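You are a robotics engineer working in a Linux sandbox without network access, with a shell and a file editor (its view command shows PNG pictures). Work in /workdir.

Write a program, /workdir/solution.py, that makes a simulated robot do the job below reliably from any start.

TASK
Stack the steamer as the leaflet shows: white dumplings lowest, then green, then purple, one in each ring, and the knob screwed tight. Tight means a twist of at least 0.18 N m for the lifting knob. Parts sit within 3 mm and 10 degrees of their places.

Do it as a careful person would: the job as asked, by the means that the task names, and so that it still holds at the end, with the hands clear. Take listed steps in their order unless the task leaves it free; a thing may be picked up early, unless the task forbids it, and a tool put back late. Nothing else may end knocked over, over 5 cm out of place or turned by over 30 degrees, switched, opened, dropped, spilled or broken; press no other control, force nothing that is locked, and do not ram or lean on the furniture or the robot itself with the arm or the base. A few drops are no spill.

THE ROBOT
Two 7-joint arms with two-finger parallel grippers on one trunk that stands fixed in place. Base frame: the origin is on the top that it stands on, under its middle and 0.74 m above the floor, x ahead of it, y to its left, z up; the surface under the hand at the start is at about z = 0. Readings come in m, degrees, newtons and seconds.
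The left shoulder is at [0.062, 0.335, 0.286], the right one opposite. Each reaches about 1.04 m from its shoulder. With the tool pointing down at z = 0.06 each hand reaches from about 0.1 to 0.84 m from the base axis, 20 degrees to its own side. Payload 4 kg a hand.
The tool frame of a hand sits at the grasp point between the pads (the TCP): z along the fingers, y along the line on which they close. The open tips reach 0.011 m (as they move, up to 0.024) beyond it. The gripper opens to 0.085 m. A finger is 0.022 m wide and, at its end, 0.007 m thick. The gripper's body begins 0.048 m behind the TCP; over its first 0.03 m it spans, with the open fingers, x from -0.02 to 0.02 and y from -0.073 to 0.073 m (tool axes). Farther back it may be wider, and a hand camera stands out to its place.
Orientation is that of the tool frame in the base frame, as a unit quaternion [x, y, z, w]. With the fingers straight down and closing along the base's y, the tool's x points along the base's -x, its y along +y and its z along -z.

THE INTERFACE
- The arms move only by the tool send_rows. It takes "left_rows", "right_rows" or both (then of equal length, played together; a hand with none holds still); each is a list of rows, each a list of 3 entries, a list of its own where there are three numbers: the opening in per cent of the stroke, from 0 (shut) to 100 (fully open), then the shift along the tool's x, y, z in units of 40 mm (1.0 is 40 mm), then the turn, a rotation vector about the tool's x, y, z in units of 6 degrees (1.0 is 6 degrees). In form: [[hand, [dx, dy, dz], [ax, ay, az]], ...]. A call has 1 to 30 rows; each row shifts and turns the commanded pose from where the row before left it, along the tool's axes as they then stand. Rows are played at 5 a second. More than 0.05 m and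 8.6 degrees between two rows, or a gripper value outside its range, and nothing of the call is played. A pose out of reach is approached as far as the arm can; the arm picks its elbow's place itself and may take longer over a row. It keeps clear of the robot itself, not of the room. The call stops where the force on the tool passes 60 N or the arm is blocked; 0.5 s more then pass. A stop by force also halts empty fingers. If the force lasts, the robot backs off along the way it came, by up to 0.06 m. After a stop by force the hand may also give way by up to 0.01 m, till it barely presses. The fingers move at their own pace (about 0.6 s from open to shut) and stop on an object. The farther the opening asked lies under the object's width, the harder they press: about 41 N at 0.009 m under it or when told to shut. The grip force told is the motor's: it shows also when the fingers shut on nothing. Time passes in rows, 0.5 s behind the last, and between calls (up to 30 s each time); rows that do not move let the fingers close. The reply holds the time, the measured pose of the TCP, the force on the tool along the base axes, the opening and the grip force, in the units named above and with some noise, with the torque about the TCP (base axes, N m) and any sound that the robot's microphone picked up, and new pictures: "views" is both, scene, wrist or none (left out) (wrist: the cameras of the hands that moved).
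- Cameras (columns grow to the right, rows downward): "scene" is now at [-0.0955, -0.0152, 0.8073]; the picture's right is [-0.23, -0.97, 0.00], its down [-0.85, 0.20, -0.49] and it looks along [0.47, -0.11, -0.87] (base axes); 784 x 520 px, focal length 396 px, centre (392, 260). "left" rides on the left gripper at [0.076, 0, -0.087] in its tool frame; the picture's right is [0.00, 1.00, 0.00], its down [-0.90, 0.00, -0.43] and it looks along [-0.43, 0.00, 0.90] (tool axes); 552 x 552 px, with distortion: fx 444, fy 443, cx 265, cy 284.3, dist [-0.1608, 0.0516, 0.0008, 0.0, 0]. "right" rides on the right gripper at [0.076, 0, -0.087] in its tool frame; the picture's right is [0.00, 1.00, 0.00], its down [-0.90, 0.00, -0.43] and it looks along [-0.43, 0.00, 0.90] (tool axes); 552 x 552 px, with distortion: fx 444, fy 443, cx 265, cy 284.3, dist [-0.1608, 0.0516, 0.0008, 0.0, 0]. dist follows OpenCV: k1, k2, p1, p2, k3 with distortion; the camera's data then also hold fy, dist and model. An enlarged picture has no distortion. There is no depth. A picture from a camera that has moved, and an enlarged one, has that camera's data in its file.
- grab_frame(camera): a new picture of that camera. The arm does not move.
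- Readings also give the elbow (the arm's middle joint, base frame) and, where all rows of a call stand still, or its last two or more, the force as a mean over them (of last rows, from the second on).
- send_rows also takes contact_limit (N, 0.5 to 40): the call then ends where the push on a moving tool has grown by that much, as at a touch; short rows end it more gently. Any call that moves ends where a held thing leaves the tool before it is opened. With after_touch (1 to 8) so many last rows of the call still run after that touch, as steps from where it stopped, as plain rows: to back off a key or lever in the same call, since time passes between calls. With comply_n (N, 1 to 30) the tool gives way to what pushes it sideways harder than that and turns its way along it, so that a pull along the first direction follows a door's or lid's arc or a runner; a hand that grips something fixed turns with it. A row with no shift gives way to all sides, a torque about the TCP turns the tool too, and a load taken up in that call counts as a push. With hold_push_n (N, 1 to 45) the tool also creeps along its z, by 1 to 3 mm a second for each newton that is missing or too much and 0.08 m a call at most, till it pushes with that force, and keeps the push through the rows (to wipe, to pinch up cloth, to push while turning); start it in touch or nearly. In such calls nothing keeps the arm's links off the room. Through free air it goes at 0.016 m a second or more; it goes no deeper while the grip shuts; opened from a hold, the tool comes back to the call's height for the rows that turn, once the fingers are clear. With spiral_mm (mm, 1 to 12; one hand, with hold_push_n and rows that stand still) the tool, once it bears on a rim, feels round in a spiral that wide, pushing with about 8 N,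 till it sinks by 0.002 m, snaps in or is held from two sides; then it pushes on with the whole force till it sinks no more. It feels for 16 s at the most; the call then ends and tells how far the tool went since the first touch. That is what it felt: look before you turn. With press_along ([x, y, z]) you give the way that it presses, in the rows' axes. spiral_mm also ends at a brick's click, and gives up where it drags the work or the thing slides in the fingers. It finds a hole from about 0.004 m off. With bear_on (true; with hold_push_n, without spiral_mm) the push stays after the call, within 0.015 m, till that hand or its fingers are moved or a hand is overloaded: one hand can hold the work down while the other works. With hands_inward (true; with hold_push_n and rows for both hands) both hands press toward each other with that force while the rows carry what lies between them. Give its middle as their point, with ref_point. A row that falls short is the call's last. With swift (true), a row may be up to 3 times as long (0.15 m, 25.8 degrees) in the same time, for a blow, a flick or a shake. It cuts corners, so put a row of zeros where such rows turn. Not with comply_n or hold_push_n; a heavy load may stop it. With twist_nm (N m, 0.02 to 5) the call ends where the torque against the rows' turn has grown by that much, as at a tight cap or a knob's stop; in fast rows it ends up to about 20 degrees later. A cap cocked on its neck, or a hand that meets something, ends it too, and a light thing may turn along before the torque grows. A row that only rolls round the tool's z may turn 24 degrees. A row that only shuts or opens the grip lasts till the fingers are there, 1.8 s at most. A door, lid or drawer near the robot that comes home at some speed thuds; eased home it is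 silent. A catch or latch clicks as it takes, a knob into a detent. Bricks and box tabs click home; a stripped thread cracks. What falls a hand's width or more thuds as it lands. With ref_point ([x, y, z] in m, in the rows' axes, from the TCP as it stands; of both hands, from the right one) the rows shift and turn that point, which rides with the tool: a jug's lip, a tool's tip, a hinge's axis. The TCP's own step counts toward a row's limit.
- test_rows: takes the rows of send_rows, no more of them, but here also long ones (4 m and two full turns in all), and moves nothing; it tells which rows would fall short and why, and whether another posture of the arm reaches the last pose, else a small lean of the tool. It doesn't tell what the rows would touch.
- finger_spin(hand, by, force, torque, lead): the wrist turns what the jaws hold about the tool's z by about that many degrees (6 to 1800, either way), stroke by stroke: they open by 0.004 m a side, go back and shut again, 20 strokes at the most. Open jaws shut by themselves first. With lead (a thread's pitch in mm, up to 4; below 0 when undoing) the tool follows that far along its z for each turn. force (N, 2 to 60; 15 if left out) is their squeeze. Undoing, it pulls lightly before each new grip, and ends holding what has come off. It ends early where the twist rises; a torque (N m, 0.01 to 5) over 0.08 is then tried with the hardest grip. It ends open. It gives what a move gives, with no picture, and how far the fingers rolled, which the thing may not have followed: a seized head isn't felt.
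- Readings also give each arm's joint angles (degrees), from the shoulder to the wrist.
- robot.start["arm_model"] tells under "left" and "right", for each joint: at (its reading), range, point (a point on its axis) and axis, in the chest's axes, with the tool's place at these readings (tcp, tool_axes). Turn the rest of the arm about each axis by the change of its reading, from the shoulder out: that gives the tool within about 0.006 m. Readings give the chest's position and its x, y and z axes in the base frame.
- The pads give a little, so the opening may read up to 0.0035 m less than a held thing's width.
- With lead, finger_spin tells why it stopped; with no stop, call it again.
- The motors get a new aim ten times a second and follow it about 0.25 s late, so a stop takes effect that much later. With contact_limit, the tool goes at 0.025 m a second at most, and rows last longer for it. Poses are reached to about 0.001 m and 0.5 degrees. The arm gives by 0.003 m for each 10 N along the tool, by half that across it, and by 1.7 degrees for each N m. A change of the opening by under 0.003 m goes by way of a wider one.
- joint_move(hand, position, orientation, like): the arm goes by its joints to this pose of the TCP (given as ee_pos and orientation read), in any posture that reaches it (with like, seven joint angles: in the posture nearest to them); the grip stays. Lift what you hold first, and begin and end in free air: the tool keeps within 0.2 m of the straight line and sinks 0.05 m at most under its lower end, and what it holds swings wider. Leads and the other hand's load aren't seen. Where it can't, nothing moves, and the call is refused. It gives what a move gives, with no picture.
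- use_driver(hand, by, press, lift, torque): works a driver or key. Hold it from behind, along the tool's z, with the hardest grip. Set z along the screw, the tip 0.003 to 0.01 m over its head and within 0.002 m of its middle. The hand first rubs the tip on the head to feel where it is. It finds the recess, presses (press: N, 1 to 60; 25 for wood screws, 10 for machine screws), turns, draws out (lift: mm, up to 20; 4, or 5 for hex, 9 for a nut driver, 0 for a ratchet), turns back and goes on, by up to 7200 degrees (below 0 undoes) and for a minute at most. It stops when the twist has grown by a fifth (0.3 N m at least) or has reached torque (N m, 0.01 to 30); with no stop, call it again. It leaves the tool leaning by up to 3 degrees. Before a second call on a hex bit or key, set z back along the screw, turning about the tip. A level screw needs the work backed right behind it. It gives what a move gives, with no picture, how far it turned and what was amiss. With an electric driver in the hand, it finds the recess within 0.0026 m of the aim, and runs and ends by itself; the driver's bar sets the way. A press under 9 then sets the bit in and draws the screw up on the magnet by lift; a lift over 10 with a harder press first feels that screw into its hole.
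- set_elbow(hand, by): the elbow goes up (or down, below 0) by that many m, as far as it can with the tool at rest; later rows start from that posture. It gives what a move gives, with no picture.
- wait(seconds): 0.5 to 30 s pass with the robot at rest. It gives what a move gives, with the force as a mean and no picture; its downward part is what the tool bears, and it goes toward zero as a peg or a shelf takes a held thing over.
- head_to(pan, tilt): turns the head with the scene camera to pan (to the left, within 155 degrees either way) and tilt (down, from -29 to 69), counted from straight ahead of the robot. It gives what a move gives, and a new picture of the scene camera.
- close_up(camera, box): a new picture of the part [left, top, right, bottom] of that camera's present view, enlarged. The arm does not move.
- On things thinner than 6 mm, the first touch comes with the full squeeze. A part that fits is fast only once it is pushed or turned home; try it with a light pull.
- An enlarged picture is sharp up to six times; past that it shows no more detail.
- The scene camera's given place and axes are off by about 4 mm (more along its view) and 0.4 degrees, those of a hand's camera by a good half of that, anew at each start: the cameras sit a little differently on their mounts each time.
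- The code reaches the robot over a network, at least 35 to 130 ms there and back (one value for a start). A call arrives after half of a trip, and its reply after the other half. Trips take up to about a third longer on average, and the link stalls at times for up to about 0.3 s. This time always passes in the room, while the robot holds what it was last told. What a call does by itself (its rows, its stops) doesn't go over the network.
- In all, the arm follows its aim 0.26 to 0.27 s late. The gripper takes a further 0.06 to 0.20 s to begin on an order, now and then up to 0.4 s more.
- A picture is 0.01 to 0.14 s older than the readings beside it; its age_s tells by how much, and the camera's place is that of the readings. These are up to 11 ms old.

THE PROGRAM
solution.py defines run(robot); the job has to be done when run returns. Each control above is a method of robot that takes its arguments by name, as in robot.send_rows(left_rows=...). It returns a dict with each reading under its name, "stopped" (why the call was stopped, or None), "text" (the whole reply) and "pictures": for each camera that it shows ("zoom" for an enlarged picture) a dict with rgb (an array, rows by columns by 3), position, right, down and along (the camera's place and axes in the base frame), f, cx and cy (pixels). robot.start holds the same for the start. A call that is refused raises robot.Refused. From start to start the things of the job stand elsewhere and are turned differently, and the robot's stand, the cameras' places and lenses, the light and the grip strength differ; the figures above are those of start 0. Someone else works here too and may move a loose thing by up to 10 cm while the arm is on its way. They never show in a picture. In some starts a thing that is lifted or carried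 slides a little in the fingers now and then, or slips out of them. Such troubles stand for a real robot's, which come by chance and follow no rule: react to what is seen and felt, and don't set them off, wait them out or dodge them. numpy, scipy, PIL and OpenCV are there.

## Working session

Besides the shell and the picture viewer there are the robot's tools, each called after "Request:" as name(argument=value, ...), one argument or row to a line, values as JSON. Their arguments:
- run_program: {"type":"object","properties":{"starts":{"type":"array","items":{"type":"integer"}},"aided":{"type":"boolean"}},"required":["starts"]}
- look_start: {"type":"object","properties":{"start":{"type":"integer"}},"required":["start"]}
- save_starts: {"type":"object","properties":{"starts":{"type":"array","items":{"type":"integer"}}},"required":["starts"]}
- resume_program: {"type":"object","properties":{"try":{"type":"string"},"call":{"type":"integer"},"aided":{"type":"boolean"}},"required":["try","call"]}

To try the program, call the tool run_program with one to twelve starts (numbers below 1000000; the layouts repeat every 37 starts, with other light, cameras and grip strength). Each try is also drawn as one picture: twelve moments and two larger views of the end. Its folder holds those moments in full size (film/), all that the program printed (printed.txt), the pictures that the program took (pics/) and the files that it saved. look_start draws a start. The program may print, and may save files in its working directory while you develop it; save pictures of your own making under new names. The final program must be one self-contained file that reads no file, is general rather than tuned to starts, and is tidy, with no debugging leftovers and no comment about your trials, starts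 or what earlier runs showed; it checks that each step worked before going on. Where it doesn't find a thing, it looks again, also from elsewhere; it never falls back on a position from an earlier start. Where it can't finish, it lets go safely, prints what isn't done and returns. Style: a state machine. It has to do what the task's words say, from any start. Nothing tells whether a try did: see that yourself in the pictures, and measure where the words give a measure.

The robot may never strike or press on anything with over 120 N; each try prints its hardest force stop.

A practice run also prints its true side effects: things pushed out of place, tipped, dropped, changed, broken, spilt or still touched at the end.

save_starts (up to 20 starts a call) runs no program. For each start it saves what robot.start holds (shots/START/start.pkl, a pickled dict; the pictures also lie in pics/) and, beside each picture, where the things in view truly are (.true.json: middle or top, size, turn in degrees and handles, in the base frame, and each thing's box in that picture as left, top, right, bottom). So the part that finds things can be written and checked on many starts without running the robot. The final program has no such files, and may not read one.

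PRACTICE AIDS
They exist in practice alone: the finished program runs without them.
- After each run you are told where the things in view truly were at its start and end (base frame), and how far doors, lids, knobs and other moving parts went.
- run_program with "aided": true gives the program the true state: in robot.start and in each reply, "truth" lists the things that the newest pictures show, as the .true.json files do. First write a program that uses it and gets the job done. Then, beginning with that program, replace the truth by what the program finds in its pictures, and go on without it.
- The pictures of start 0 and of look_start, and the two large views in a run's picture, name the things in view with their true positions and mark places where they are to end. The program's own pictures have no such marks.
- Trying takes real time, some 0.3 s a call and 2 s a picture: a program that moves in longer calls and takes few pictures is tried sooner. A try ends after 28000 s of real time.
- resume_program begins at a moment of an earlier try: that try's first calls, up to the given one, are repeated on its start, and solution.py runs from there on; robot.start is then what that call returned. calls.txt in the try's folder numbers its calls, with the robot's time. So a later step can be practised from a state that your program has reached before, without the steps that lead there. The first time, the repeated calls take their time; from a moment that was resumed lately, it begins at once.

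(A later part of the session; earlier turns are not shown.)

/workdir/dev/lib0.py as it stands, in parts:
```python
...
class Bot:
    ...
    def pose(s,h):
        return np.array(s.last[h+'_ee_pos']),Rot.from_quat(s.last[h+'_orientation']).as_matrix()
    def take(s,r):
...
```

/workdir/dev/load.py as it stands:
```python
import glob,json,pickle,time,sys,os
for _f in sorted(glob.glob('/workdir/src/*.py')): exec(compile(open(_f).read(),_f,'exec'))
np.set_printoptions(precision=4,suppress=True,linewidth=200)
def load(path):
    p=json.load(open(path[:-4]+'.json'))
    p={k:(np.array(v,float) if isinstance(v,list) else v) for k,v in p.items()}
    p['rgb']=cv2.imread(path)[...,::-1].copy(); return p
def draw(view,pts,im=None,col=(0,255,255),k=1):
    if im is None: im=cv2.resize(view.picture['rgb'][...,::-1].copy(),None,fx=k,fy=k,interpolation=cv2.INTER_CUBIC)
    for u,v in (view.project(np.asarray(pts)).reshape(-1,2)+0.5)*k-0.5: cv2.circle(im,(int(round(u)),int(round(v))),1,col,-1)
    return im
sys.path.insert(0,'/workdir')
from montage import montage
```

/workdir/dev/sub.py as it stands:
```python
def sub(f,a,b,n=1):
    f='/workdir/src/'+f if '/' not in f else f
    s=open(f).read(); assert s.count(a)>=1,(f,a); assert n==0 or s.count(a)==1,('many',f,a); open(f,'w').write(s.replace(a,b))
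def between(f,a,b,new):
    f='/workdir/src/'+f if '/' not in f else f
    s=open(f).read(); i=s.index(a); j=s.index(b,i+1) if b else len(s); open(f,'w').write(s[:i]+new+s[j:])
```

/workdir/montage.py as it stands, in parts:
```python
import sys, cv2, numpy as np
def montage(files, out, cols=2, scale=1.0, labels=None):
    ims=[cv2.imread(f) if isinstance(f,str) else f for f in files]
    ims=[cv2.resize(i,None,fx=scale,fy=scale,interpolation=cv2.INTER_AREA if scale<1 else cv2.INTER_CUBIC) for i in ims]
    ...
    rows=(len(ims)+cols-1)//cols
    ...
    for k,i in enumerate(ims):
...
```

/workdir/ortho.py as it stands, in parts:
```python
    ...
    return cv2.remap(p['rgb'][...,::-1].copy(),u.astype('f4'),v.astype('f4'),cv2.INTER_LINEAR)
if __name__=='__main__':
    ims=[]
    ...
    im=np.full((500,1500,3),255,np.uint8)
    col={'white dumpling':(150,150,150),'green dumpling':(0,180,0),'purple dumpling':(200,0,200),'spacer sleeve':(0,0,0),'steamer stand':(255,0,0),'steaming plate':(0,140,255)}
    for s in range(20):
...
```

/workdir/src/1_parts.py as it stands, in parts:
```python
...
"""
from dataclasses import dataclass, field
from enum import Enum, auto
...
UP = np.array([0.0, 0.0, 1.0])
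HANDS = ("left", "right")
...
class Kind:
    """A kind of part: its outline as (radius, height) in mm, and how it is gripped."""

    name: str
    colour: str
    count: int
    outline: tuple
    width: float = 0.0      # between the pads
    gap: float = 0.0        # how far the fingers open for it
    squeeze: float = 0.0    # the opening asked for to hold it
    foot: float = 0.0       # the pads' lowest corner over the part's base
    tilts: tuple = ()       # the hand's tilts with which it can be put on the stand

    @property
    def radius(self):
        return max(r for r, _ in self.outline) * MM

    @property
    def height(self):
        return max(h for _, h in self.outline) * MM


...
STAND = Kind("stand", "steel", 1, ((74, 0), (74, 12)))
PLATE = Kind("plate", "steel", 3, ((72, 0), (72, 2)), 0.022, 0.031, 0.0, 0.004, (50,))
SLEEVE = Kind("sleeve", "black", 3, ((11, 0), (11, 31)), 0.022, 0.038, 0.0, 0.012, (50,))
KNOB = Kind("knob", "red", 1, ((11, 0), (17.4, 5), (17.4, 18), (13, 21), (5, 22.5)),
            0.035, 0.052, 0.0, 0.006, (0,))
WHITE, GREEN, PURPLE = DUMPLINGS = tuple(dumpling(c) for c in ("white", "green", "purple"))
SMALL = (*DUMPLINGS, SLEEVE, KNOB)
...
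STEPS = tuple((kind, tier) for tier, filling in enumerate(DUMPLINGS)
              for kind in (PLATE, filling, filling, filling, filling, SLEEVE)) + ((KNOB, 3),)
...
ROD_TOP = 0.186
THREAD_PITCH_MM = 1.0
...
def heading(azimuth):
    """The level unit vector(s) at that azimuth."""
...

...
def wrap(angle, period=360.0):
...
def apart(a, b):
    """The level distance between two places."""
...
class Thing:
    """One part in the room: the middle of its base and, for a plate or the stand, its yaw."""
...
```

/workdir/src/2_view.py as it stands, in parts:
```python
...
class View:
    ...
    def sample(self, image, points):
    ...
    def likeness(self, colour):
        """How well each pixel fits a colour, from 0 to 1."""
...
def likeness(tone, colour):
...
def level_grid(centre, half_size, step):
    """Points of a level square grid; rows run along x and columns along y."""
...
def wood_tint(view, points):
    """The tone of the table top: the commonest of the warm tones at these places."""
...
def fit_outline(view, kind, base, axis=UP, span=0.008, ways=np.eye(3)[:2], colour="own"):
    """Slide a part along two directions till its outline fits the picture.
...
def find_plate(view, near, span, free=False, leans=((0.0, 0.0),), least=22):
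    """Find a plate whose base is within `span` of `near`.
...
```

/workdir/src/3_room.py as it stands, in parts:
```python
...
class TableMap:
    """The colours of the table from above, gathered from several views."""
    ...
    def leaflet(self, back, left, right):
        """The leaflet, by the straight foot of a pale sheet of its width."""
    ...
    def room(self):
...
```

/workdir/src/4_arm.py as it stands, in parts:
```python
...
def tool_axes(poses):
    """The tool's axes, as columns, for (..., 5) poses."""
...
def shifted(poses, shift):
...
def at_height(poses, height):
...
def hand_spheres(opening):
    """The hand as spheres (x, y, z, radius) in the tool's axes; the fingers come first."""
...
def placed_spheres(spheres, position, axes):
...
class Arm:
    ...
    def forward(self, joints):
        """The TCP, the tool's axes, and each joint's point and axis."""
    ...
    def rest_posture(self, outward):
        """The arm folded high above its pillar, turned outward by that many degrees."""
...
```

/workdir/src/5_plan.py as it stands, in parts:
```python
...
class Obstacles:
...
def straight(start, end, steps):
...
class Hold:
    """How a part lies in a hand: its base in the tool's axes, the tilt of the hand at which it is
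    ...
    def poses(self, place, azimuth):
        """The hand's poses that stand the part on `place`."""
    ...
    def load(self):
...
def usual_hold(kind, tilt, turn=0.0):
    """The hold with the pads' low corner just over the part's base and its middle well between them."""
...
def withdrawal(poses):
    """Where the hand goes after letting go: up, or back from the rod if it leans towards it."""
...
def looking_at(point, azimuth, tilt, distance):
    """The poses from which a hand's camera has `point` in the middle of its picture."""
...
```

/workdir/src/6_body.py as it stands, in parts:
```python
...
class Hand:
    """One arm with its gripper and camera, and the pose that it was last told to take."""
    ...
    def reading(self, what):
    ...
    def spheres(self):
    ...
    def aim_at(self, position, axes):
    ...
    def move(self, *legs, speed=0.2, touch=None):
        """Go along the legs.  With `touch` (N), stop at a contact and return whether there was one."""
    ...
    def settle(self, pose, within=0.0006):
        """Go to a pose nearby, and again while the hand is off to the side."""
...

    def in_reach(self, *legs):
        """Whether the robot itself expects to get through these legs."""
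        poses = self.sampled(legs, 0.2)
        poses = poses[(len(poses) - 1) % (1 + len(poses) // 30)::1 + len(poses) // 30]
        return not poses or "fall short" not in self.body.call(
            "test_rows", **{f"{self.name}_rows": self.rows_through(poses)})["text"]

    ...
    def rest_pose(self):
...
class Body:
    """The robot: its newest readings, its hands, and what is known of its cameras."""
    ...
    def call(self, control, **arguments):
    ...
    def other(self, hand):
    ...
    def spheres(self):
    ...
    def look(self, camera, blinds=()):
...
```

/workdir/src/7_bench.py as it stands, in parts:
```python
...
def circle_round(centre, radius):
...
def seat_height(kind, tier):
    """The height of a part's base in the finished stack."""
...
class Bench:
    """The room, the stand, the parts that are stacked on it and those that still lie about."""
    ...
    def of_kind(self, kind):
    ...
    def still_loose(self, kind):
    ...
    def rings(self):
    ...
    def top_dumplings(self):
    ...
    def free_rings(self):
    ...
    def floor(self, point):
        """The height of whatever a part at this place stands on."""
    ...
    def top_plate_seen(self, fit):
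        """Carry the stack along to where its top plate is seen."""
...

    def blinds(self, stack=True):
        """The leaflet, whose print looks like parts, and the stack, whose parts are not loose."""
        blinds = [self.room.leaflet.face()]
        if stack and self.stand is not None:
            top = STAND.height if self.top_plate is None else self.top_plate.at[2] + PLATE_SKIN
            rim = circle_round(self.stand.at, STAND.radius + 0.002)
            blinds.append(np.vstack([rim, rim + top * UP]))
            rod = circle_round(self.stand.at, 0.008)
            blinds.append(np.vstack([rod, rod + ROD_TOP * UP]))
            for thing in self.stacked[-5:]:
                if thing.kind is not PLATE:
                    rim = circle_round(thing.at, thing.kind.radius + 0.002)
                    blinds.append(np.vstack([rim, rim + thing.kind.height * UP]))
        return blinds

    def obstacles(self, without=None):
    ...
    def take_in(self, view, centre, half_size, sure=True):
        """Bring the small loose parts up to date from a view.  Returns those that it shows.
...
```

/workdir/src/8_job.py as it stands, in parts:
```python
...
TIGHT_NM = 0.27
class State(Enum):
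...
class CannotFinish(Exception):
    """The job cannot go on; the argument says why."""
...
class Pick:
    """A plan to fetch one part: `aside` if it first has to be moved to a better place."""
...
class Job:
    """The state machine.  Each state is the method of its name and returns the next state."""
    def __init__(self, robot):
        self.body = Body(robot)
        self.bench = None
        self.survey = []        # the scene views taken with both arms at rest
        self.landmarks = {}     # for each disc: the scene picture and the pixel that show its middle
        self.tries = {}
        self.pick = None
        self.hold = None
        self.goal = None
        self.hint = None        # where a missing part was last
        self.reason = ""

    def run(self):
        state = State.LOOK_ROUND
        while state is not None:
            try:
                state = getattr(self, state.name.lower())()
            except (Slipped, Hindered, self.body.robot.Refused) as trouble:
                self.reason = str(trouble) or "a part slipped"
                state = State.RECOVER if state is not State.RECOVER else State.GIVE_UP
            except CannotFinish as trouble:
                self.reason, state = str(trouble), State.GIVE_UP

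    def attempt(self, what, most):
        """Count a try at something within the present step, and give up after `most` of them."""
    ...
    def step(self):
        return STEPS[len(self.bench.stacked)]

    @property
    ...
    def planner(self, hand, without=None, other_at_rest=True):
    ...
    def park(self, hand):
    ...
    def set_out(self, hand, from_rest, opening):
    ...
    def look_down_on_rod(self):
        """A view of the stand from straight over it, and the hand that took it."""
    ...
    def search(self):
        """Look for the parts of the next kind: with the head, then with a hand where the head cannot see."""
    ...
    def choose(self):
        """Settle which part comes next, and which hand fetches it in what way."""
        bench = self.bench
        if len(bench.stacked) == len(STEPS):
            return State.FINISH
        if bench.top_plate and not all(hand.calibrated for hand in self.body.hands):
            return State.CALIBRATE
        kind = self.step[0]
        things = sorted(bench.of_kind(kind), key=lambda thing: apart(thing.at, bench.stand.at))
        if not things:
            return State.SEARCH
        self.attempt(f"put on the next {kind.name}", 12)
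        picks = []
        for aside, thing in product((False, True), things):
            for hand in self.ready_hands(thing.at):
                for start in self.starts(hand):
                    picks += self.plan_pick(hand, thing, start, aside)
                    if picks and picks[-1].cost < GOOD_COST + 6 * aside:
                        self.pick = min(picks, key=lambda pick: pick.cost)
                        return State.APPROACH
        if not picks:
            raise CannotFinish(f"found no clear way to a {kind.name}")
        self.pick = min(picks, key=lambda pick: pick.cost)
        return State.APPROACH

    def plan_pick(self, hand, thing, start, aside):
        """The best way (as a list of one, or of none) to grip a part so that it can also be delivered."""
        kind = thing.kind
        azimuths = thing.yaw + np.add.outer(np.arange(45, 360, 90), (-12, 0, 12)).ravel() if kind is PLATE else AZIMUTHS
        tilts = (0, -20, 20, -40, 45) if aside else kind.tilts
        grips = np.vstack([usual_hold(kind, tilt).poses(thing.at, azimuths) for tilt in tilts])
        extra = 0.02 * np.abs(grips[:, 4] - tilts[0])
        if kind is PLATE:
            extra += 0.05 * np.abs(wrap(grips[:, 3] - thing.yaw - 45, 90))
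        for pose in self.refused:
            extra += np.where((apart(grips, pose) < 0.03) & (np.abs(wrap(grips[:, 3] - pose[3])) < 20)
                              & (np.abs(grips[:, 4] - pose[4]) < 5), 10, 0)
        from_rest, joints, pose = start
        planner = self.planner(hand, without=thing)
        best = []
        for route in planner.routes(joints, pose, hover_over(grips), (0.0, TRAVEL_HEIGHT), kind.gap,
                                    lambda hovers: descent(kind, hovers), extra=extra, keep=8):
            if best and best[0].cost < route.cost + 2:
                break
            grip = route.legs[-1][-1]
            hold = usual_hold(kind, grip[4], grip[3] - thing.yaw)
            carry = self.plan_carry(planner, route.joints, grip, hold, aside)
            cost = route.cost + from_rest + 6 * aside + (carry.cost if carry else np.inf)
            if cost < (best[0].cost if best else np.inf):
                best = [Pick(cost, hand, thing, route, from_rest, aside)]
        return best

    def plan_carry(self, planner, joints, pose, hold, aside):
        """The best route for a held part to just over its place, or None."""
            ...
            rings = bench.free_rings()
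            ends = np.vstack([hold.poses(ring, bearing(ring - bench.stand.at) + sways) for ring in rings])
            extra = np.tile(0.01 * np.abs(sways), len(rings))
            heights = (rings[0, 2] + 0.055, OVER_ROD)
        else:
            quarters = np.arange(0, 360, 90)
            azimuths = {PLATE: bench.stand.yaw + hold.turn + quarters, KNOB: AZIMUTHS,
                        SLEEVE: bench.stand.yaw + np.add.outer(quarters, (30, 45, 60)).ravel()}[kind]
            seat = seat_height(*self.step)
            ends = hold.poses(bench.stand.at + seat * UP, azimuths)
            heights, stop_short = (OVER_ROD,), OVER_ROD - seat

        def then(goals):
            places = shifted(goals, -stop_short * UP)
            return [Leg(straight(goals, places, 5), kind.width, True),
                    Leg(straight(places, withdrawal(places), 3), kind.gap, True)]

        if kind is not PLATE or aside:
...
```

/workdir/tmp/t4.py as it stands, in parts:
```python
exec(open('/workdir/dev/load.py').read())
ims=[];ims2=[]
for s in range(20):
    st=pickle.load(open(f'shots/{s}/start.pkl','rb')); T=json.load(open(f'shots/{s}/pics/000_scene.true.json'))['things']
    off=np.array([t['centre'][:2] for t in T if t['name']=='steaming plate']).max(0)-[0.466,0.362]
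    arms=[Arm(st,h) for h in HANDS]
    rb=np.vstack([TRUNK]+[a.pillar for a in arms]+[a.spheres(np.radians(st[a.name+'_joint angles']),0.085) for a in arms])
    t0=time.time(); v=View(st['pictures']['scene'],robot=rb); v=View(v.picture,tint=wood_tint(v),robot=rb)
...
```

View /workdir/tmp/m1.png

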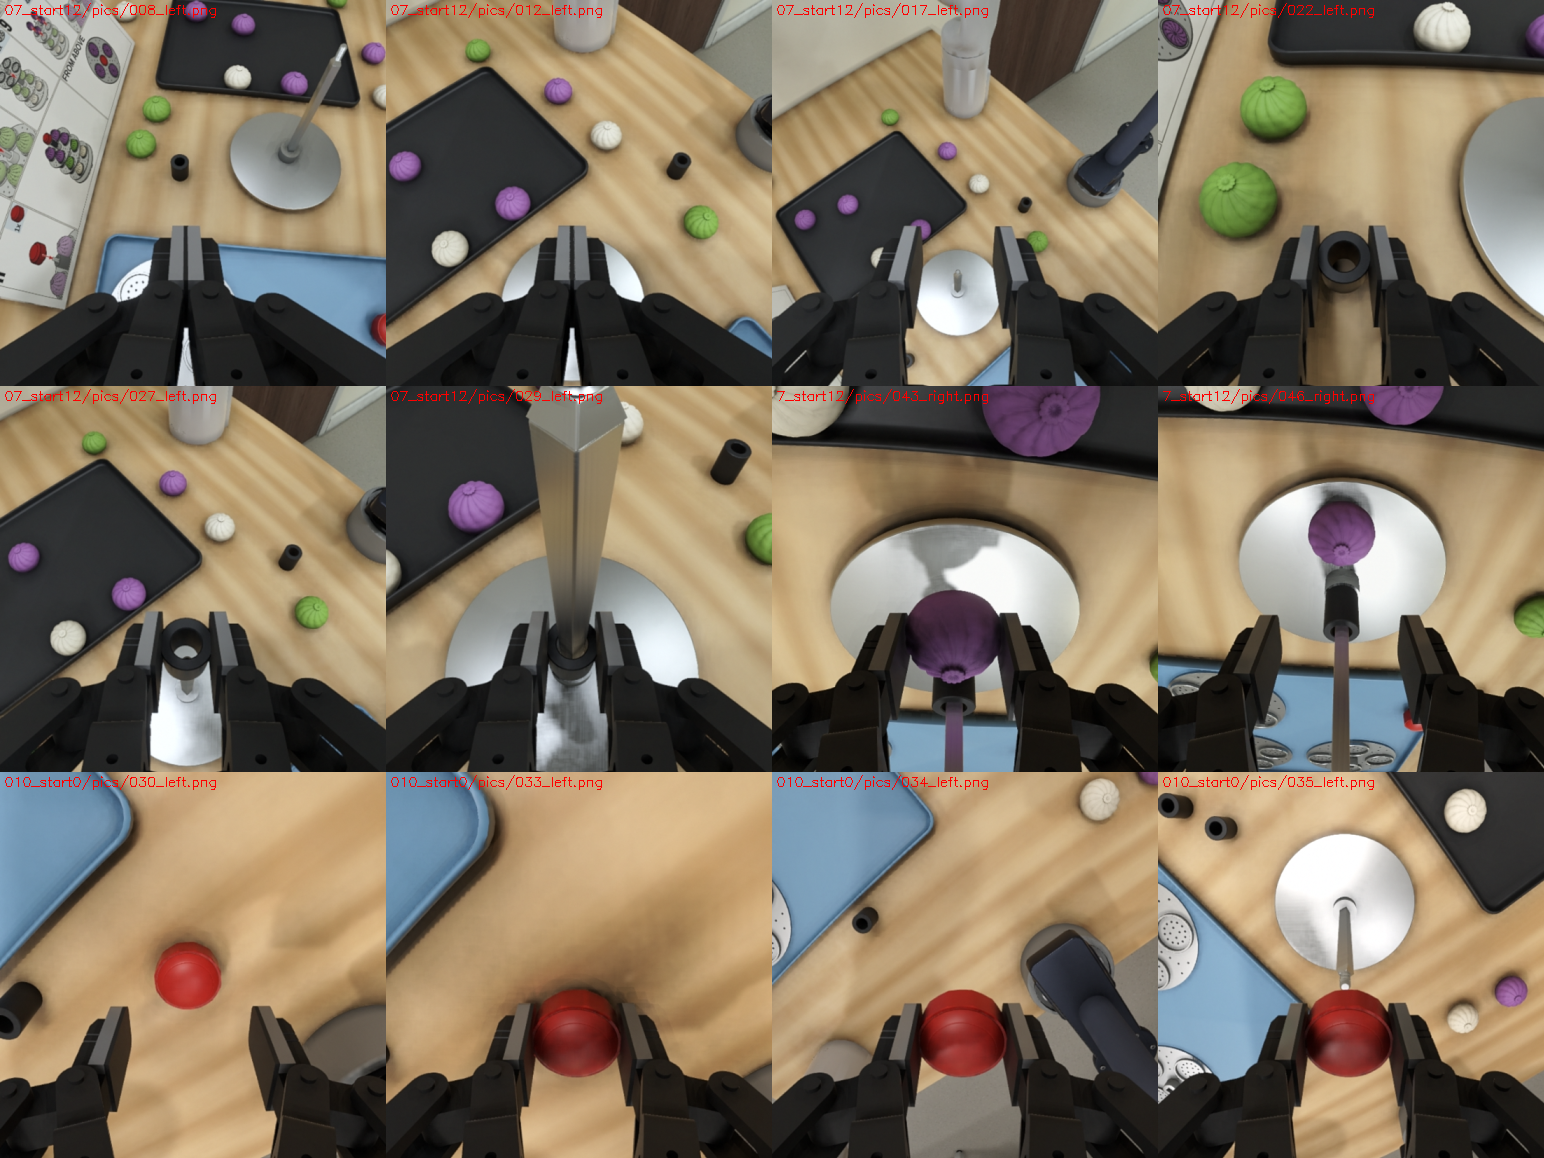

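```bash
cd /workdir; cat > tmp/ed1.py <<'EOF'
exec(open('/workdir/dev/sub.py').read())
sub('8_job.py','''        self.tries = {}
        self.pick = None
''','''        self.measured = set()   # the discs that a calibrated hand has seen
        self.tries = {}
        self.refused = []       # grips that did not work out
        self.pick = None
''')
sub('8_job.py','''        self.goal = None
        self.hint = None        # where a missing part was last
''','''        self.goal = None        # the pose that stands the held part in its place
        self.hint = None        # where a missing part was last
        self.tight = False
''')
sub('8_job.py','''        return STEPS[len(self.bench.stacked)]
''','''        return self.bench.steps_left()[0]
''')
sub('8_job.py','''        if len(bench.stacked) == len(STEPS):
''','''        if not bench.steps_left():
''')
sub('7_bench.py','''    @property
    def top_plate(self):
''','''    def steps_left(self):
        return [(kind, tier) for number, (kind, tier) in enumerate(STEPS)
                if sum(later is kind for later, _ in STEPS[number:]) <= self.still_loose(kind)]

    @property
    def tiers(self):
        return PLATE.count - self.still_loose(PLATE)

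    @property
    def top_plate(self):
''')
sub('6_body.py','''    def in_reach(self, *legs):
''','''    def feel_down(self, pose, force, beyond=0.003):
        """Lower the hand to a little under a pose, slowly at the end.

        Returns how far over that pose it met something, or None.
        """
        near = shifted(pose, 0.005 * UP)
        touched = self.aim_position[2] > near[2] + 0.001 and self.move(near, speed=0.025, touch=force)
        touched = touched or self.move(shifted(pose, -beyond * UP), speed=0.007, touch=force)
        return self.pose[2] - pose[2] if touched else None

    def in_reach(self, *legs):
''')
between('8_job.py','''            seat = seat_height(*self.step)
''',None,'''            seat = ROD_TOP if kind is KNOB else seat_height(*self.step)
            ends = hold.poses(bench.stand.at + seat * UP, azimuths)
            heights, stop_short = (OVER_ROD,), OVER_ROD - seat

        def then(goals):
            places = shifted(goals, -stop_short * UP)
            return [Leg(straight(goals, places, 5), kind.width, True),
                    Leg(straight(places, withdrawal(places), 3), kind.gap, True)]

        routes = planner.routes(joints, pose, shifted(ends, stop_short * UP), lift + np.array(heights),
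                                kind.width, then, hold.load(), extra + self.refusals(ends))
        return routes[0] if routes else None

    def refusals(self, poses):
        """The added cost of poses like those that did not work out."""
        return sum((10.0 * ((apart(poses, pose) < 0.03) & (np.abs(wrap(poses[:, 3] - pose[3])) < 20)
                            & (np.abs(poses[:, 4] - pose[4]) < 5)) for pose in self.refused), 0.0)

    def sight(self, thing):
        """Look at a part with the picking hand, and say whether it is there and what is round it."""
        bench = self.bench
        on_stack = apart(thing.at, bench.stand.at) < PLATE.radius
        view = self.body.look(self.hand.name, bench.blinds(stack=not on_stack))
        if on_stack:
            thing.at, fit, _ = fit_outline(view, thing.kind, thing.at, span=0.005, colour=None)
            return fit > 0.25
        shown = bench.take_in(view, thing.at, 0.16)
        if thing.kind is not PLATE:
            return thing in shown
        fit = find_plate(view, thing.at, 0.03) or find_plate(view, thing.at, 0.11)
        if fit and bench.room.floor(fit.at) != thing.at[2]:
            fit = find_plate(view, np.array([*fit.at[:2], bench.room.floor(fit.at)]), 0.01)
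        if fit:
            thing.at, thing.yaw = fit.at, thing.yaw + wrap(fit.yaw - thing.yaw, 90)
        return fit is not None

    def still_there(self, thing):
        """Whether a part is seen about where it was thought to be.  One that is not seen is struck off."""
        at, yaw = thing.at, thing.yaw
        if self.sight(thing):
            return apart(thing.at, at) < 0.006 and abs(thing.yaw - yaw) < 6
        self.hint = at
        self.bench.loose = [other for other in self.bench.loose if other is not thing]
        return False

    def approach(self):
        """Bring the open hand over the part."""
        pick, hand = self.pick, self.hand
        self.set_out(hand, pick.from_rest, pick.thing.kind.gap)
        if not hand.in_reach(*pick.route.legs):
            self.refused.append(pick.route.legs[-1][-1])
            return State.CHOOSE
        hand.move(*pick.route.legs[:3])
        return State.GRASP if self.still_there(pick.thing) else State.CHOOSE

    def grasp(self):
        """Look once more from close by, go down round the part and shut the fingers on it."""
        hand, thing = self.hand, self.pick.thing
        kind, (azimuth, tilt) = thing.kind, self.pick.route.legs[-1][-1, 3:]
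        usual = usual_hold(kind, tilt)
        hand.move(shifted(usual.poses(thing.at, azimuth), 0.03 * UP), speed=0.12)
        if not self.still_there(thing):
            return State.CHOOSE
        grip = usual.poses(thing.at, azimuth)
        above = shifted(grip, 0.03 * UP)
        parts = self.bench.obstacles(without=thing)
        way = straight(above, grip, 3)
        if parts.gap(placed_spheres(hand_spheres(kind.gap), way[:, :3], tool_axes(way))[None])[0] < -0.001:
            return State.CHOOSE
        hand.settle(above)
        met = hand.move(grip, speed=0.025, touch=5) and hand.pose[2] - grip[2] > 0.002
        if met or abs(hand.grip(kind.squeeze) - kind.width) > 0.0035:
            hand.grip(kind.gap)
            hand.move(above, speed=0.08)
            self.refused += [grip] if met else []
            return State.CHOOSE
        position, axes = hand.frame
        self.hold = Hold(kind, (thing.at - position) @ axes * [1, 0, 1], hand.pose[4], hand.pose[3] - thing.yaw)
        self.bench.loose.remove(thing)
        return State.CARRY

    def check_hold(self):
        if self.hand.reading("opening") < self.hold.kind.width - 0.0035:
            raise Slipped

    def carry(self):
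        """Lift the part and take it to just over its place, or to a free spot if there is no way there."""
        hand, pick = self.hand, self.pick
        self.attempt("carry a part to its place", 15)
        route = self.plan_carry(self.planner(hand), hand.joints, hand.pose, self.hold, pick.aside)
        if route is None:
            if pick.aside:
                raise CannotFinish(f"found no clear way with the {self.hold.kind.name}")
            pick.aside = True
            return State.CARRY
        self.goal = route.legs[3][-1]
        if not hand.in_reach(*route.legs):
            self.refused.append(self.goal)
            return State.CARRY
        hand.move(route.legs[0], speed=0.12)
        self.check_hold()
        hand.move(*route.legs[1:3])
        self.check_hold()
        if pick.aside:
            return State.PUT_ASIDE
        return {PLATE: State.THREAD_ON, SLEEVE: State.THREAD_ON, KNOB: State.SCREW_ON}.get(
            self.hold.kind, State.SET_IN_RING)

    # -- putting a part in its place

    def let_go(self):
        hand, kind = self.hand, self.hold.kind
        self.hold = None
        hand.grip(kind.gap)
        hand.move(withdrawal(hand.pose), speed=0.12)

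    def put_aside(self):
        """Stand the part on the table, to be gripped anew."""
        hand, hold = self.hand, self.hold
        hand.feel_down(self.goal, 3, beyond=0.006)
        place = hold.place(hand.pose)
        self.bench.loose.append(Thing(hold.kind, np.array([*place[:2], self.bench.floor(place)]),
                                      hand.pose[3] - hold.turn))
        self.let_go()
        return State.CHOOSE if self.pick.aside else State.INSPECT

    def set_in_ring(self):
        """Find the ring once more and stand the dumpling in it."""
        hand, hold, bench = self.hand, self.hold, self.bench
        view, before = self.body.look(hand.name), bench.top_plate.at
        fit = find_plate(view, before, 0.015, least=14) or find_plate(view, before, 0.11, least=18)
        if fit:
            bench.top_plate_seen(fit)
        if apart(bench.top_plate.at, before) > 0.006:
            return State.CARRY
        ring = min(bench.free_rings(), key=lambda ring: apart(ring, hold.place(self.goal)))
        goal = hold.poses(ring, self.goal[3])
        hand.settle(shifted(goal, 0.02 * UP))
        hand.feel_down(goal, 2.5, beyond=0.002)
        self.let_go()
        return State.INSPECT

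    def see_held_plate(self):
        """Correct the hold by the held plate's steam holes."""
        hand, hold = self.hand, self.hold
        view, pose = self.body.look(hand.name), hand.pose
        leans = [tuple(np.radians(lean) * heading(pose[3] + 90)[:2]) for lean in (0, -6, 6, -12, 12)]
        fit = find_plate(view, hold.place(pose), 0.012, free=True, leans=leans, least=16)
        if fit:
            position, axes = hand.frame
            ahead = np.degrees(np.arcsin(fit.axes[:, 2] @ heading(pose[3])))
            self.hold = Hold(PLATE, (fit.at - position) @ axes, pose[4] + ahead,
                             hold.turn + wrap(pose[3] - fit.yaw - hold.turn, 90))
        return fit is not None

    def thread_on(self):
        """Lower a plate or a sleeve down the rod by feel."""
        hand, stand, kind = self.hand, self.bench.stand, self.hold.kind
        azimuth, seat = self.goal[3], seat_height(*self.step)
        if kind is PLATE:
            self.see_held_plate()
            azimuth += wrap(stand.yaw + self.hold.turn - azimuth, 90)
        offsets = [np.zeros(3), *(0.0025 * heading(azimuth + np.array([0, 180, 90, 270])))]
        for offset in offsets:
            goal = self.hold.poses(stand.at + offset + seat * UP, azimuth)
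            hand.settle(shifted(goal, (ROD_TOP + 0.012 - seat) * UP))
            over = hand.feel_down(shifted(goal, (ROD_TOP - 0.004 - seat) * UP), 4, beyond=0.002)
            if over is None:
                break
            hand.move(shifted(hand.pose, 0.008 * UP), speed=0.05)
        else:
            return self.try_again()
        for twist in (0, 0, 4, -4, 8, -8):
            goal = self.hold.poses(stand.at + seat * UP, azimuth + twist)
            hand.move(at_height(goal, hand.pose[2] + 0.001), speed=0.03)
            over = hand.feel_down(goal, 7, beyond=0.005)
            if over is None:
                break
            if over < (0.003 if twist == 0 else 0.012):
                self.let_go()
                return State.INSPECT
        return self.try_again()

    def try_again(self):
        """Lift the part off the rod and set it down, so that both can be measured anew."""
        hand = self.hand
        hand.move(shifted(hand.pose, (OVER_ROD - self.hold.place(hand.pose)[2]) * UP), speed=0.05)
        self.pick.aside = True
        return State.CARRY

    def screw_on(self):
        """Set the knob on the thread, spin it down and tighten it."""
        hand, hold, stand = self.hand, self.hold, self.bench.stand
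        goal = hold.poses(stand.at + ROD_TOP * UP, self.goal[3])
        hand.settle(shifted(goal, 0.012 * UP), within=0.0004)
        if hand.feel_down(goal, 3, beyond=0.008) is None:
            return self.try_again()
        for _ in range(6):
            reply = self.body.call("finger_spin", hand=hand.name, by=1440, lead=THREAD_PITCH_MM,
                                   torque=TIGHT_NM, force=20)
            if reply["stopped"]:
                break
        hand.aim_at(*hand.frame)
        self.bench.stacked.append(Thing(KNOB, stand.at + seat_height(KNOB, 3) * UP))
        self.let_go()
        return State.CHOOSE

    # -- checking

    def inspect(self):
        """Look down on the stack and list what is truly on its top tier."""
        bench = self.bench
        self.attempt("make out the stack", 12)
        view, hand = self.look_down_on_rod()
        if bench.steps_left() and self.step[0] is PLATE:
            seat = bench.stand.at + seat_height(*self.step) * UP
            fit = find_plate(view, seat, 0.015, free=True, least=50)
            if fit and abs(fit.at[2] - seat[2]) < 0.003 and fit.lean < 4:
                bench.stacked.append(Thing(PLATE, seat, fit.yaw))
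        if bench.top_plate is None:
            return State.MEASURE_ROD
        before = bench.top_plate.at
        fit = find_plate(view, before, 0.015, least=12) or find_plate(view, before, 0.11, least=14)
        if fit is None:
            return State.INSPECT
        bench.top_plate_seen(fit)
        if apart(fit.at, view.position) > 0.02:
            return State.INSPECT
        bench.read_top_tier(view, fit)
        return State.CHOOSE

    def recover(self):
        """After a slip or a stop: go on with what is still held, or else look at the stack."""
        self.attempt(f"go on after this: {self.reason}", 6)
        if self.bench is None or self.bench.stand not in self.measured:
            return State.FIND_STAND if self.bench else State.LOOK_ROUND
        if self.hold is not None:
            if abs(self.hand.reading("opening") - self.hold.kind.width) < 0.0035:
                return State.CARRY
            self.hint = self.hold.place(self.hand.pose)
            self.let_go()
        elif self.pick is not None:
            self.refused.append(self.pick.route.legs[-1][-1])
        return State.INSPECT

    def give_up(self):
        """Set down what is held, and end."""
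        print(f"Stopped: {self.reason}.")
        if self.hold is not None:
            hand, hold, self.hold = self.hand, self.hold, None
            with suppress(Slipped, Hindered, self.body.robot.Refused):
                route = self.plan_carry(self.planner(hand), hand.joints, hand.pose, hold, aside=True)
                if route:
                    hand.move(*route.legs[:3])
                hand.feel_down(shifted(hand.pose, -hold.place(hand.pose)[2] * UP), 3)
            with suppress(Slipped, Hindered, self.body.robot.Refused):
                hand.grip(hold.kind.gap)
                hand.move(withdrawal(hand.pose), speed=0.12)
        return State.FINISH

    def finish(self):
        """Take the hands away and say how far the job got."""
        left = self.bench.steps_left() if self.bench else STEPS
        for hand in self.body.hands if self.bench else ():
            with suppress(Slipped, Hindered, self.body.robot.Refused):
                self.park(hand)
        if left:
            print("Not done: " + ", ".join(kind.name for kind, _ in left) + ".")
        else:
            print("The steamer is stacked and its knob is tight.")


def run(robot):
    Job(robot).run()
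''')
sub('8_job.py','''        for pose in self.refused:
            extra += np.where((apart(grips, pose) < 0.03) & (np.abs(wrap(grips[:, 3] - pose[3])) < 20)
                              & (np.abs(grips[:, 4] - pose[4]) < 5), 10, 0)
''','''        extra += self.refusals(grips)
''')
sub('1_parts.py','from dataclasses import','from contextlib import suppress\nfrom dataclasses import')
sub('7_bench.py','''    def blinds(self, stack=True):
''','''    def read_top_tier(self, view, plate):
        """List the dumplings and the sleeve that a view from above shows on the top plate."""
        tier = self.tiers - 1
        kind, level = DUMPLINGS[tier], self.top_plate.at[2]
        self.stacked = [thing for thing in self.stacked if thing.at[2] <= level]
        self.loose = [thing for thing in self.loose if apart(thing.at, self.stand.at) > PLATE.radius]
        holes = plate.at + plate.dots @ plate.axes.T
        for ring in self.rings():
            if (apart(holes, ring) < 0.015).sum() < 6:
                base, _, _ = fit_outline(view, kind, ring, span=0.009, colour=None if kind is WHITE else "own")
                (self.stacked if apart(base, ring) < 0.0024 else self.loose).append(Thing(kind, base))
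        top = self.stand.at + (seat_height(SLEEVE, tier) + SLEEVE.height) * UP
        if view.sample(view.likeness("black"), circle_round(top, 0.0088)).mean() > 0.5:
            self.stacked.append(Thing(SLEEVE, top - SLEEVE.height * UP))

    def blinds(self, stack=True):
''')
EOF
python tmp/ed1.py
cat > dev/hooks.py <<'EOF'


# ======== development only
import time as _time, traceback as _tb, pickle as _pk, io as _io, base64 as _b64, zlib as _zl
np.set_printoptions(precision=4,suppress=True,linewidth=200)
_N=[0]; _JOB=[None]
def _truth(body,at,n=1):
    T=getattr(body,'truth',None) or []
    T=sorted(T,key=lambda t:np.hypot(t['centre'][0]-at[0],t['centre'][1]-at[1])+abs(t['centre'][2]-at[2])*0.3)
    return [(t['name'][:8],t['centre'],t['yaw'],t['tilt']) for t in T[:n]]
_call=Body.call
def _dcall(self,control,**a):
    _N[0]+=1
    try: r=_call(self,control,**a)
    except Exception as e:
        print('   !',_N[0],control,'raised',repr(e)[:200]); raise
    if r.get('truth'): self.truth=r['truth']
    h=a.get('hand') or ('left' if 'left_rows' in a else 'right')
    if control=='test_rows' and 'fall short' in r['text']: print('   T',_N[0],r['text'][:260].replace('\n',' '))
    elif control in('finger_spin',) or r.get('stopped') or 'out of reach' in r['text'] or r.get('sound') or r.get('sounds') or (control=='send_rows' and ('contact_limit' in a or 'twist_nm' in a or 'hold_push_n' in a)):
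        print('   c',_N[0],control,h,r.get(h+'_ee_pos'),'F',r.get(h+'_ft_force'),'M',r.get(h+'_moment'),'op',r.get(h+'_opening'),r.get(h+'_finger_force'),(r.get('stopped') or '')[-40:],{k:v for k,v in r.items() if not k.startswith(('left_','right_','chest','head','clock','text','pictures','stopped','truth'))}, 'OUT' if 'out of reach' in r['text'] else '')
    return r
Body.call=_dcall
def _wrap_state(name):
    f=getattr(Job,name)
    def g(self):
        _JOB[0]=self
        t=_time.process_time(); n=_N[0]
        try:
            _pk.dump(_dump(self),open(f'state_{n:04d}.pkl','wb')) if name in('choose','screw_on','recover','carry','inspect','search') else None
        except Exception as e: print('dump failed',repr(e))
        print(f"[{self.body.readings.get('clock',0):6.1f}] #{n} {name}",self.reason if name=='recover' else '')
        r=f(self)
        dt=_time.process_time()-t
        if name=='choose' and r is State.APPROACH:
            p=self.pick; print('    pick',p.hand.name,p.thing.kind.name,p.thing.at,'grip',p.route.legs[-1][-1,3:],'cost %.1f'%p.cost,'rest' if p.from_rest else '','ASIDE' if p.aside else '','cpu %.1f'%dt)
        elif dt>2: print('    cpu %.1f'%dt)
        if name in('find_stand','take_stock','search') and self.bench.stand is not None:
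            print('    stand',self.bench.stand.at,round(self.bench.stand.yaw,1),{k.name[:6]:len(self.bench.of_kind(k)) for k in (PLATE,*SMALL)})
        if name=='take_stock':
            r_=self.bench.room; print('    mount',self.body.mounts['scene'],'room',round(r_.back,3),round(r_.left,3),round(r_.right,3),r_.leaflet.centre,len(r_.trays))
        if name=='calibrate': print('    mounts',self.body.mounts['left'],self.body.mounts['right'])
        if name=='measure_rod': print('    stand',self.bench.stand.at,round(self.bench.stand.yaw,1),_truth(self.body,self.bench.stand.at+0.09*UP))
        if name=='inspect' and self.bench.top_plate:
            b=self.bench; print('    stacked',len(b.stacked),'stand',b.stand.at,round(b.stand.yaw,1),'offs',[round(1000*float(apart(b.rings(),t.at).min()),1) for t in b.top_dumplings()],'loose on it',[(t.kind.name,round(1000*float(apart(b.rings(),t.at).min()),1)) for t in b.loose if apart(t.at,b.stand.at)<0.072])
        return r
    setattr(Job,name,g)
for _s in State: _wrap_state(_s.name.lower())
_sight=Job.sight
def _dsight(self,thing):
    a=thing.at; r=_sight(self,thing); print('    sight',_N[0],r,thing.at,'d',(thing.at-a)[:2]*1000,*_truth(self.body,thing.at+0.015*UP)); return r
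Job.sight=_dsight
_shp=Job.see_held_plate
def _dshp(self):
    a=self.hold; r=_shp(self); b=self.hold; print('    held',_N[0],r,(b.base-a.base)*1000,'tilt %.1f turn %.1f'%(b.tilt-a.tilt,b.turn-a.turn)); return r
Job.see_held_plate=_dshp
_fd=Hand.feel_down
def _dfd(self,pose,force,beyond=0.003):
    r=_fd(self,pose,force,beyond); print('    felt',None if r is None else round(r*1000,1),'off',(self.pose-pose)[:2]*1000); return r
Hand.feel_down=_dfd
_KINDS={k.name:k for k in (STAND,PLATE,*SMALL)}
def _plain(v):
    if isinstance(v,Kind): return ('K',v.name)
    if isinstance(v,(Thing,Box,Room,Hold,Route)): return ('O',type(v).__name__,{k:_plain(x) for k,x in vars(v).items()})
    if isinstance(v,list): return [_plain(x) for x in v]
    return v
def _obj(v):
    if isinstance(v,tuple) and len(v)>1 and isinstance(v[0],str) and v[0]=='K': return _KINDS[v[1]]
    if isinstance(v,tuple) and len(v)>1 and isinstance(v[0],str) and v[0]=='O': return globals()[v[1]](**{k:_obj(x) for k,x in v[2].items()})
    if isinstance(v,list): return [_obj(x) for x in v]
    return v
def _dump(j):
    b=j.bench; p=j.pick
    return dict(bench={k:_plain(v) for k,v in vars(b).items()},mounts=j.body.mounts,tints=j.body.tints,hold=_plain(j.hold),goal=j.goal,hint=j.hint,refused=j.refused,
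        pick=p and (p.cost,p.hand.name,_plain(p.thing),_plain(p.route),p.from_rest,p.aside),
        hands=[{k:v for k,v in vars(h).items() if k not in('body','arm')} for h in j.body.hands],
        start={k:v for k,v in j.body.robot.start.items() if k in('arm_model','chest position','chest axes')},
        readings={k:v for k,v in j.body.readings.items() if k!='pictures'})
def _restore(j,d):
    j.bench=Bench(None); vars(j.bench).update({k:_obj(v) for k,v in d['bench'].items()})
    j.body.mounts,j.body.tints,j.hold,j.goal,j.hint,j.refused=d['mounts'],d['tints'],_obj(d['hold']),d['goal'],d['hint'],d['refused']
    for h,v in zip(j.body.hands,d['hands']): vars(h).update(v)
    p=d['pick']
    if p: j.pick=Pick(p[0],j.body.hands[HANDS.index(p[1])],_obj(p[2]),_obj(p[3]),p[4],p[5])
    j.measured={j.bench.stand}
_RESUME=None
def run(robot):
    try:
        if _RESUME:
            d=_pk.loads(_zl.decompress(_b64.b64decode(_RESUME[1])))
            for k,v in d['start'].items(): robot.start.setdefault(k,v)
            for k,v in d['readings'].items(): robot.start.setdefault(k,v)
            _N[0]=_RESUME[2]
            j=Job(robot); _restore(j,d); j.run(State[_RESUME[0].upper()])
        else: Job(robot).run()
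    except Exception: print(_tb.format_exc())
    j=_JOB[0]; print('.'*1400); print('END stacked',len(j.bench.stacked),'clock',j.body.readings.get('clock'),j.reason)
EOF
cat > build.py <<'EOF'
"""python build.py [dev [statefile statename [extra.py]]]"""
import sys,glob,base64,zlib,re
s=''.join(open(f).read() for f in sorted(glob.glob('/workdir/src/*.py')))
if len(sys.argv)>1:
    h=open('/workdir/dev/hooks.py').read()
    if len(sys.argv)>3:
        n=int(re.search(r'state_(\d+)',sys.argv[2]).group(1))
        h=h.replace('_RESUME=None','_RESUME=%r'%((sys.argv[3],base64.b64encode(zlib.compress(open(sys.argv[2],'rb').read())).decode(),n),))
    s+=h
    for f in sys.argv[4:] if len(sys.argv)>3 else sys.argv[2:]: s+='\n'+open(f).read()
compile(s,'solution.py','exec'); open('/workdir/solution.py','w').write(s); print(len(s.split('\n')),'lines')
EOF
python - <<'EOF'
exec(open('/workdir/dev/sub.py').read())
sub('8_job.py','''    def run(self):
        state = State.LOOK_ROUND
''','''    def run(self, state=State.LOOK_ROUND):
''')
EOF
python build.py dev; python -m pyflakes solution.py 2>&1 | head
```

```text
2184 lines
python3.13: No module named pyflakes
```

```bash
cd /workdir; cat > tmp/t5.py <<'EOF'
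exec(open('/workdir/dev/load.py').read())
class Fake:
    class Refused(Exception): pass
    def __init__(s,st): s.start=st
def setq(job,hand,q):
    tcp,tool=(p[0] for p in hand.arm.forward(q[None])[:2]); r=job.body.readings=dict(job.body.readings)
    r[hand.name+'_joint angles']=np.degrees(q); r[hand.name+'_ee_pos']=tcp; r[hand.name+'_orientation']=Rotation.from_matrix(tool).as_quat(); hand.aim_at(tcp,tool)
def setup(s):
    st=pickle.load(open(f'shots/{s}/start.pkl','rb')); T=json.load(open(f'shots/{s}/pics/000_scene.true.json'))['things']
    job=Job(Fake(st)); body=job.body
    v=body.view('scene',st['pictures']['scene']); body.tints['scene']=wood_tint(v,level_grid(np.array([0.35,0,0]),0.35,0.005).reshape(-1,3)); v=body.view('scene',v.picture)
    b=job.bench=Bench(TableMap([v]).room())
    for t in T:
        k={'steamer stand':STAND,'steaming plate':PLATE,'spacer sleeve':SLEEVE,'white dumpling':WHITE,'green dumpling':GREEN,'purple dumpling':PURPLE}[t['name']]
        th=Thing(k,np.array([*t['centre'][:2],t['foot_top_z'][0]]),t['yaw'])
        if k is STAND: b.stand=th
        else: b.loose.append(th)
    b.take_in(body.view('scene',v.picture,b.blinds()),np.array([0.35,0,0]),0.85,sure=False)
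    furniture=Obstacles(boxes=b.room.furniture())
    for hand in body.hands:
        hand.rest=max([hand.arm.rest_posture(o) for o in (30,20,10,0,-10)],key=lambda j:min(furniture.gap(hand.arm.spheres(j,STROKE)[None,:-13])[0],0.05))
        hand.calibrated=True
    return job
if __name__=='__main__':
  for s in map(int,sys.argv[1:]):
    job=setup(s); b=job.bench; out=[]; t0=time.time()
    for h in job.body.hands:
        r=job.planner(h,other_at_rest=False).routes(h.joints,h.pose,h.rest_pose()[None],(TRAVEL_HEIGHT,0.35),h.opening)
        out.append('park%s:%s'%(h.name[0],'%.0f'%r[0].cost if r else 'NONE')); setq(job,h,h.rest); h.parked=True
    while b.steps_left():
        kind,tier=job.step
        def put(at=None):
            b.stacked.append(Thing(kind,(b.free_rings()[0] if at is None else at) if kind in DUMPLINGS else b.stand.at+seat_height(kind,tier)*UP,b.stand.yaw))
        if not b.of_kind(kind): put(); continue
        t=time.time()
        try: job.choose()
        except CannotFinish as e:
            out.append(f'\n  FAIL {kind.name} {[t.at.round(3) for t in b.of_kind(kind)]}\n'); b.loose.remove(b.of_kind(kind)[0]); put(); continue
        p=job.pick; h=p.hand; o=job.body.other(h); setq(job,o,o.rest); o.parked=True; h.parked=False
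        setq(job,h,p.route.joints); g=p.route.legs[-1][-1]; hold=usual_hold(kind,g[4],g[3]-p.thing.yaw); b.loose.remove(p.thing)
        c=job.plan_carry(job.planner(h),h.joints,g,hold,p.aside); setq(job,h,c.joints); at=hold.place(c.legs[3][-1])
        out.append('%s%s%s%.0f(%.0fs)'%(kind.name[:2],h.name[0].upper(),'*'*p.aside+'^'*p.from_rest,p.cost,time.time()-t))
        if p.aside: b.loose.append(Thing(kind,at,c.legs[3][-1][3]-hold.turn))
        else:
            put(at)
            goals=looking_at(b.stand.at+ROD_TOP*UP,AZIMUTHS,CAMERA_LEAN,0.15)
            r=job.planner(h).routes(h.joints,h.pose,goals,(0.0,TRAVEL_HEIGHT,0.33),STROKE)
            if r: setq(job,h,r[0].joints); out[-1]+='i%.0f'%r[0].cost
            else: out[-1]+='iNONE'
    print(s,' '.join(out),'total %.0fs'%(time.time()-t0),flush=True)
EOF
timeout 550 python tmp/t5.py 0 12
```

```text
0 parkl:2 parkr:2 plR7(2s)i0 whR1(0s)i0 whR2(0s)i0 whR2(0s)i0 whR3(1s)i0 slL6(4s)i0 plR6(2s)i0 grR1(0s)i0 grR2(0s)i0 grR2(2s)i1 grL6(3s)i1 slL5(4s)i0 plR7(2s)i0 puR2(0s)i0 puR1(0s)i0 puR2(0s)i0 puR2(0s)i0 slR^8(2s)i0 knR2(0s)i0 total 27s
12 parkl:2 parkr:7 plR7(3s)i0 whR1(0s)i0 whR1(0s)i0 whR2(0s)i0 whR2(0s)i0 slR5(1s)i0 plR5(0s)i0 grR1(0s)i0 grR2(0s)i0 grR3(0s)i0 grR3(0s)i0 slR5(0s)i0 plR5(2s)i0 puR3(0s)i0 puR1(0s)i0 puR4(0s)i0 puR1(0s)i0 slR6(2s)i0 knR2(1s)i0 total 15s
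```

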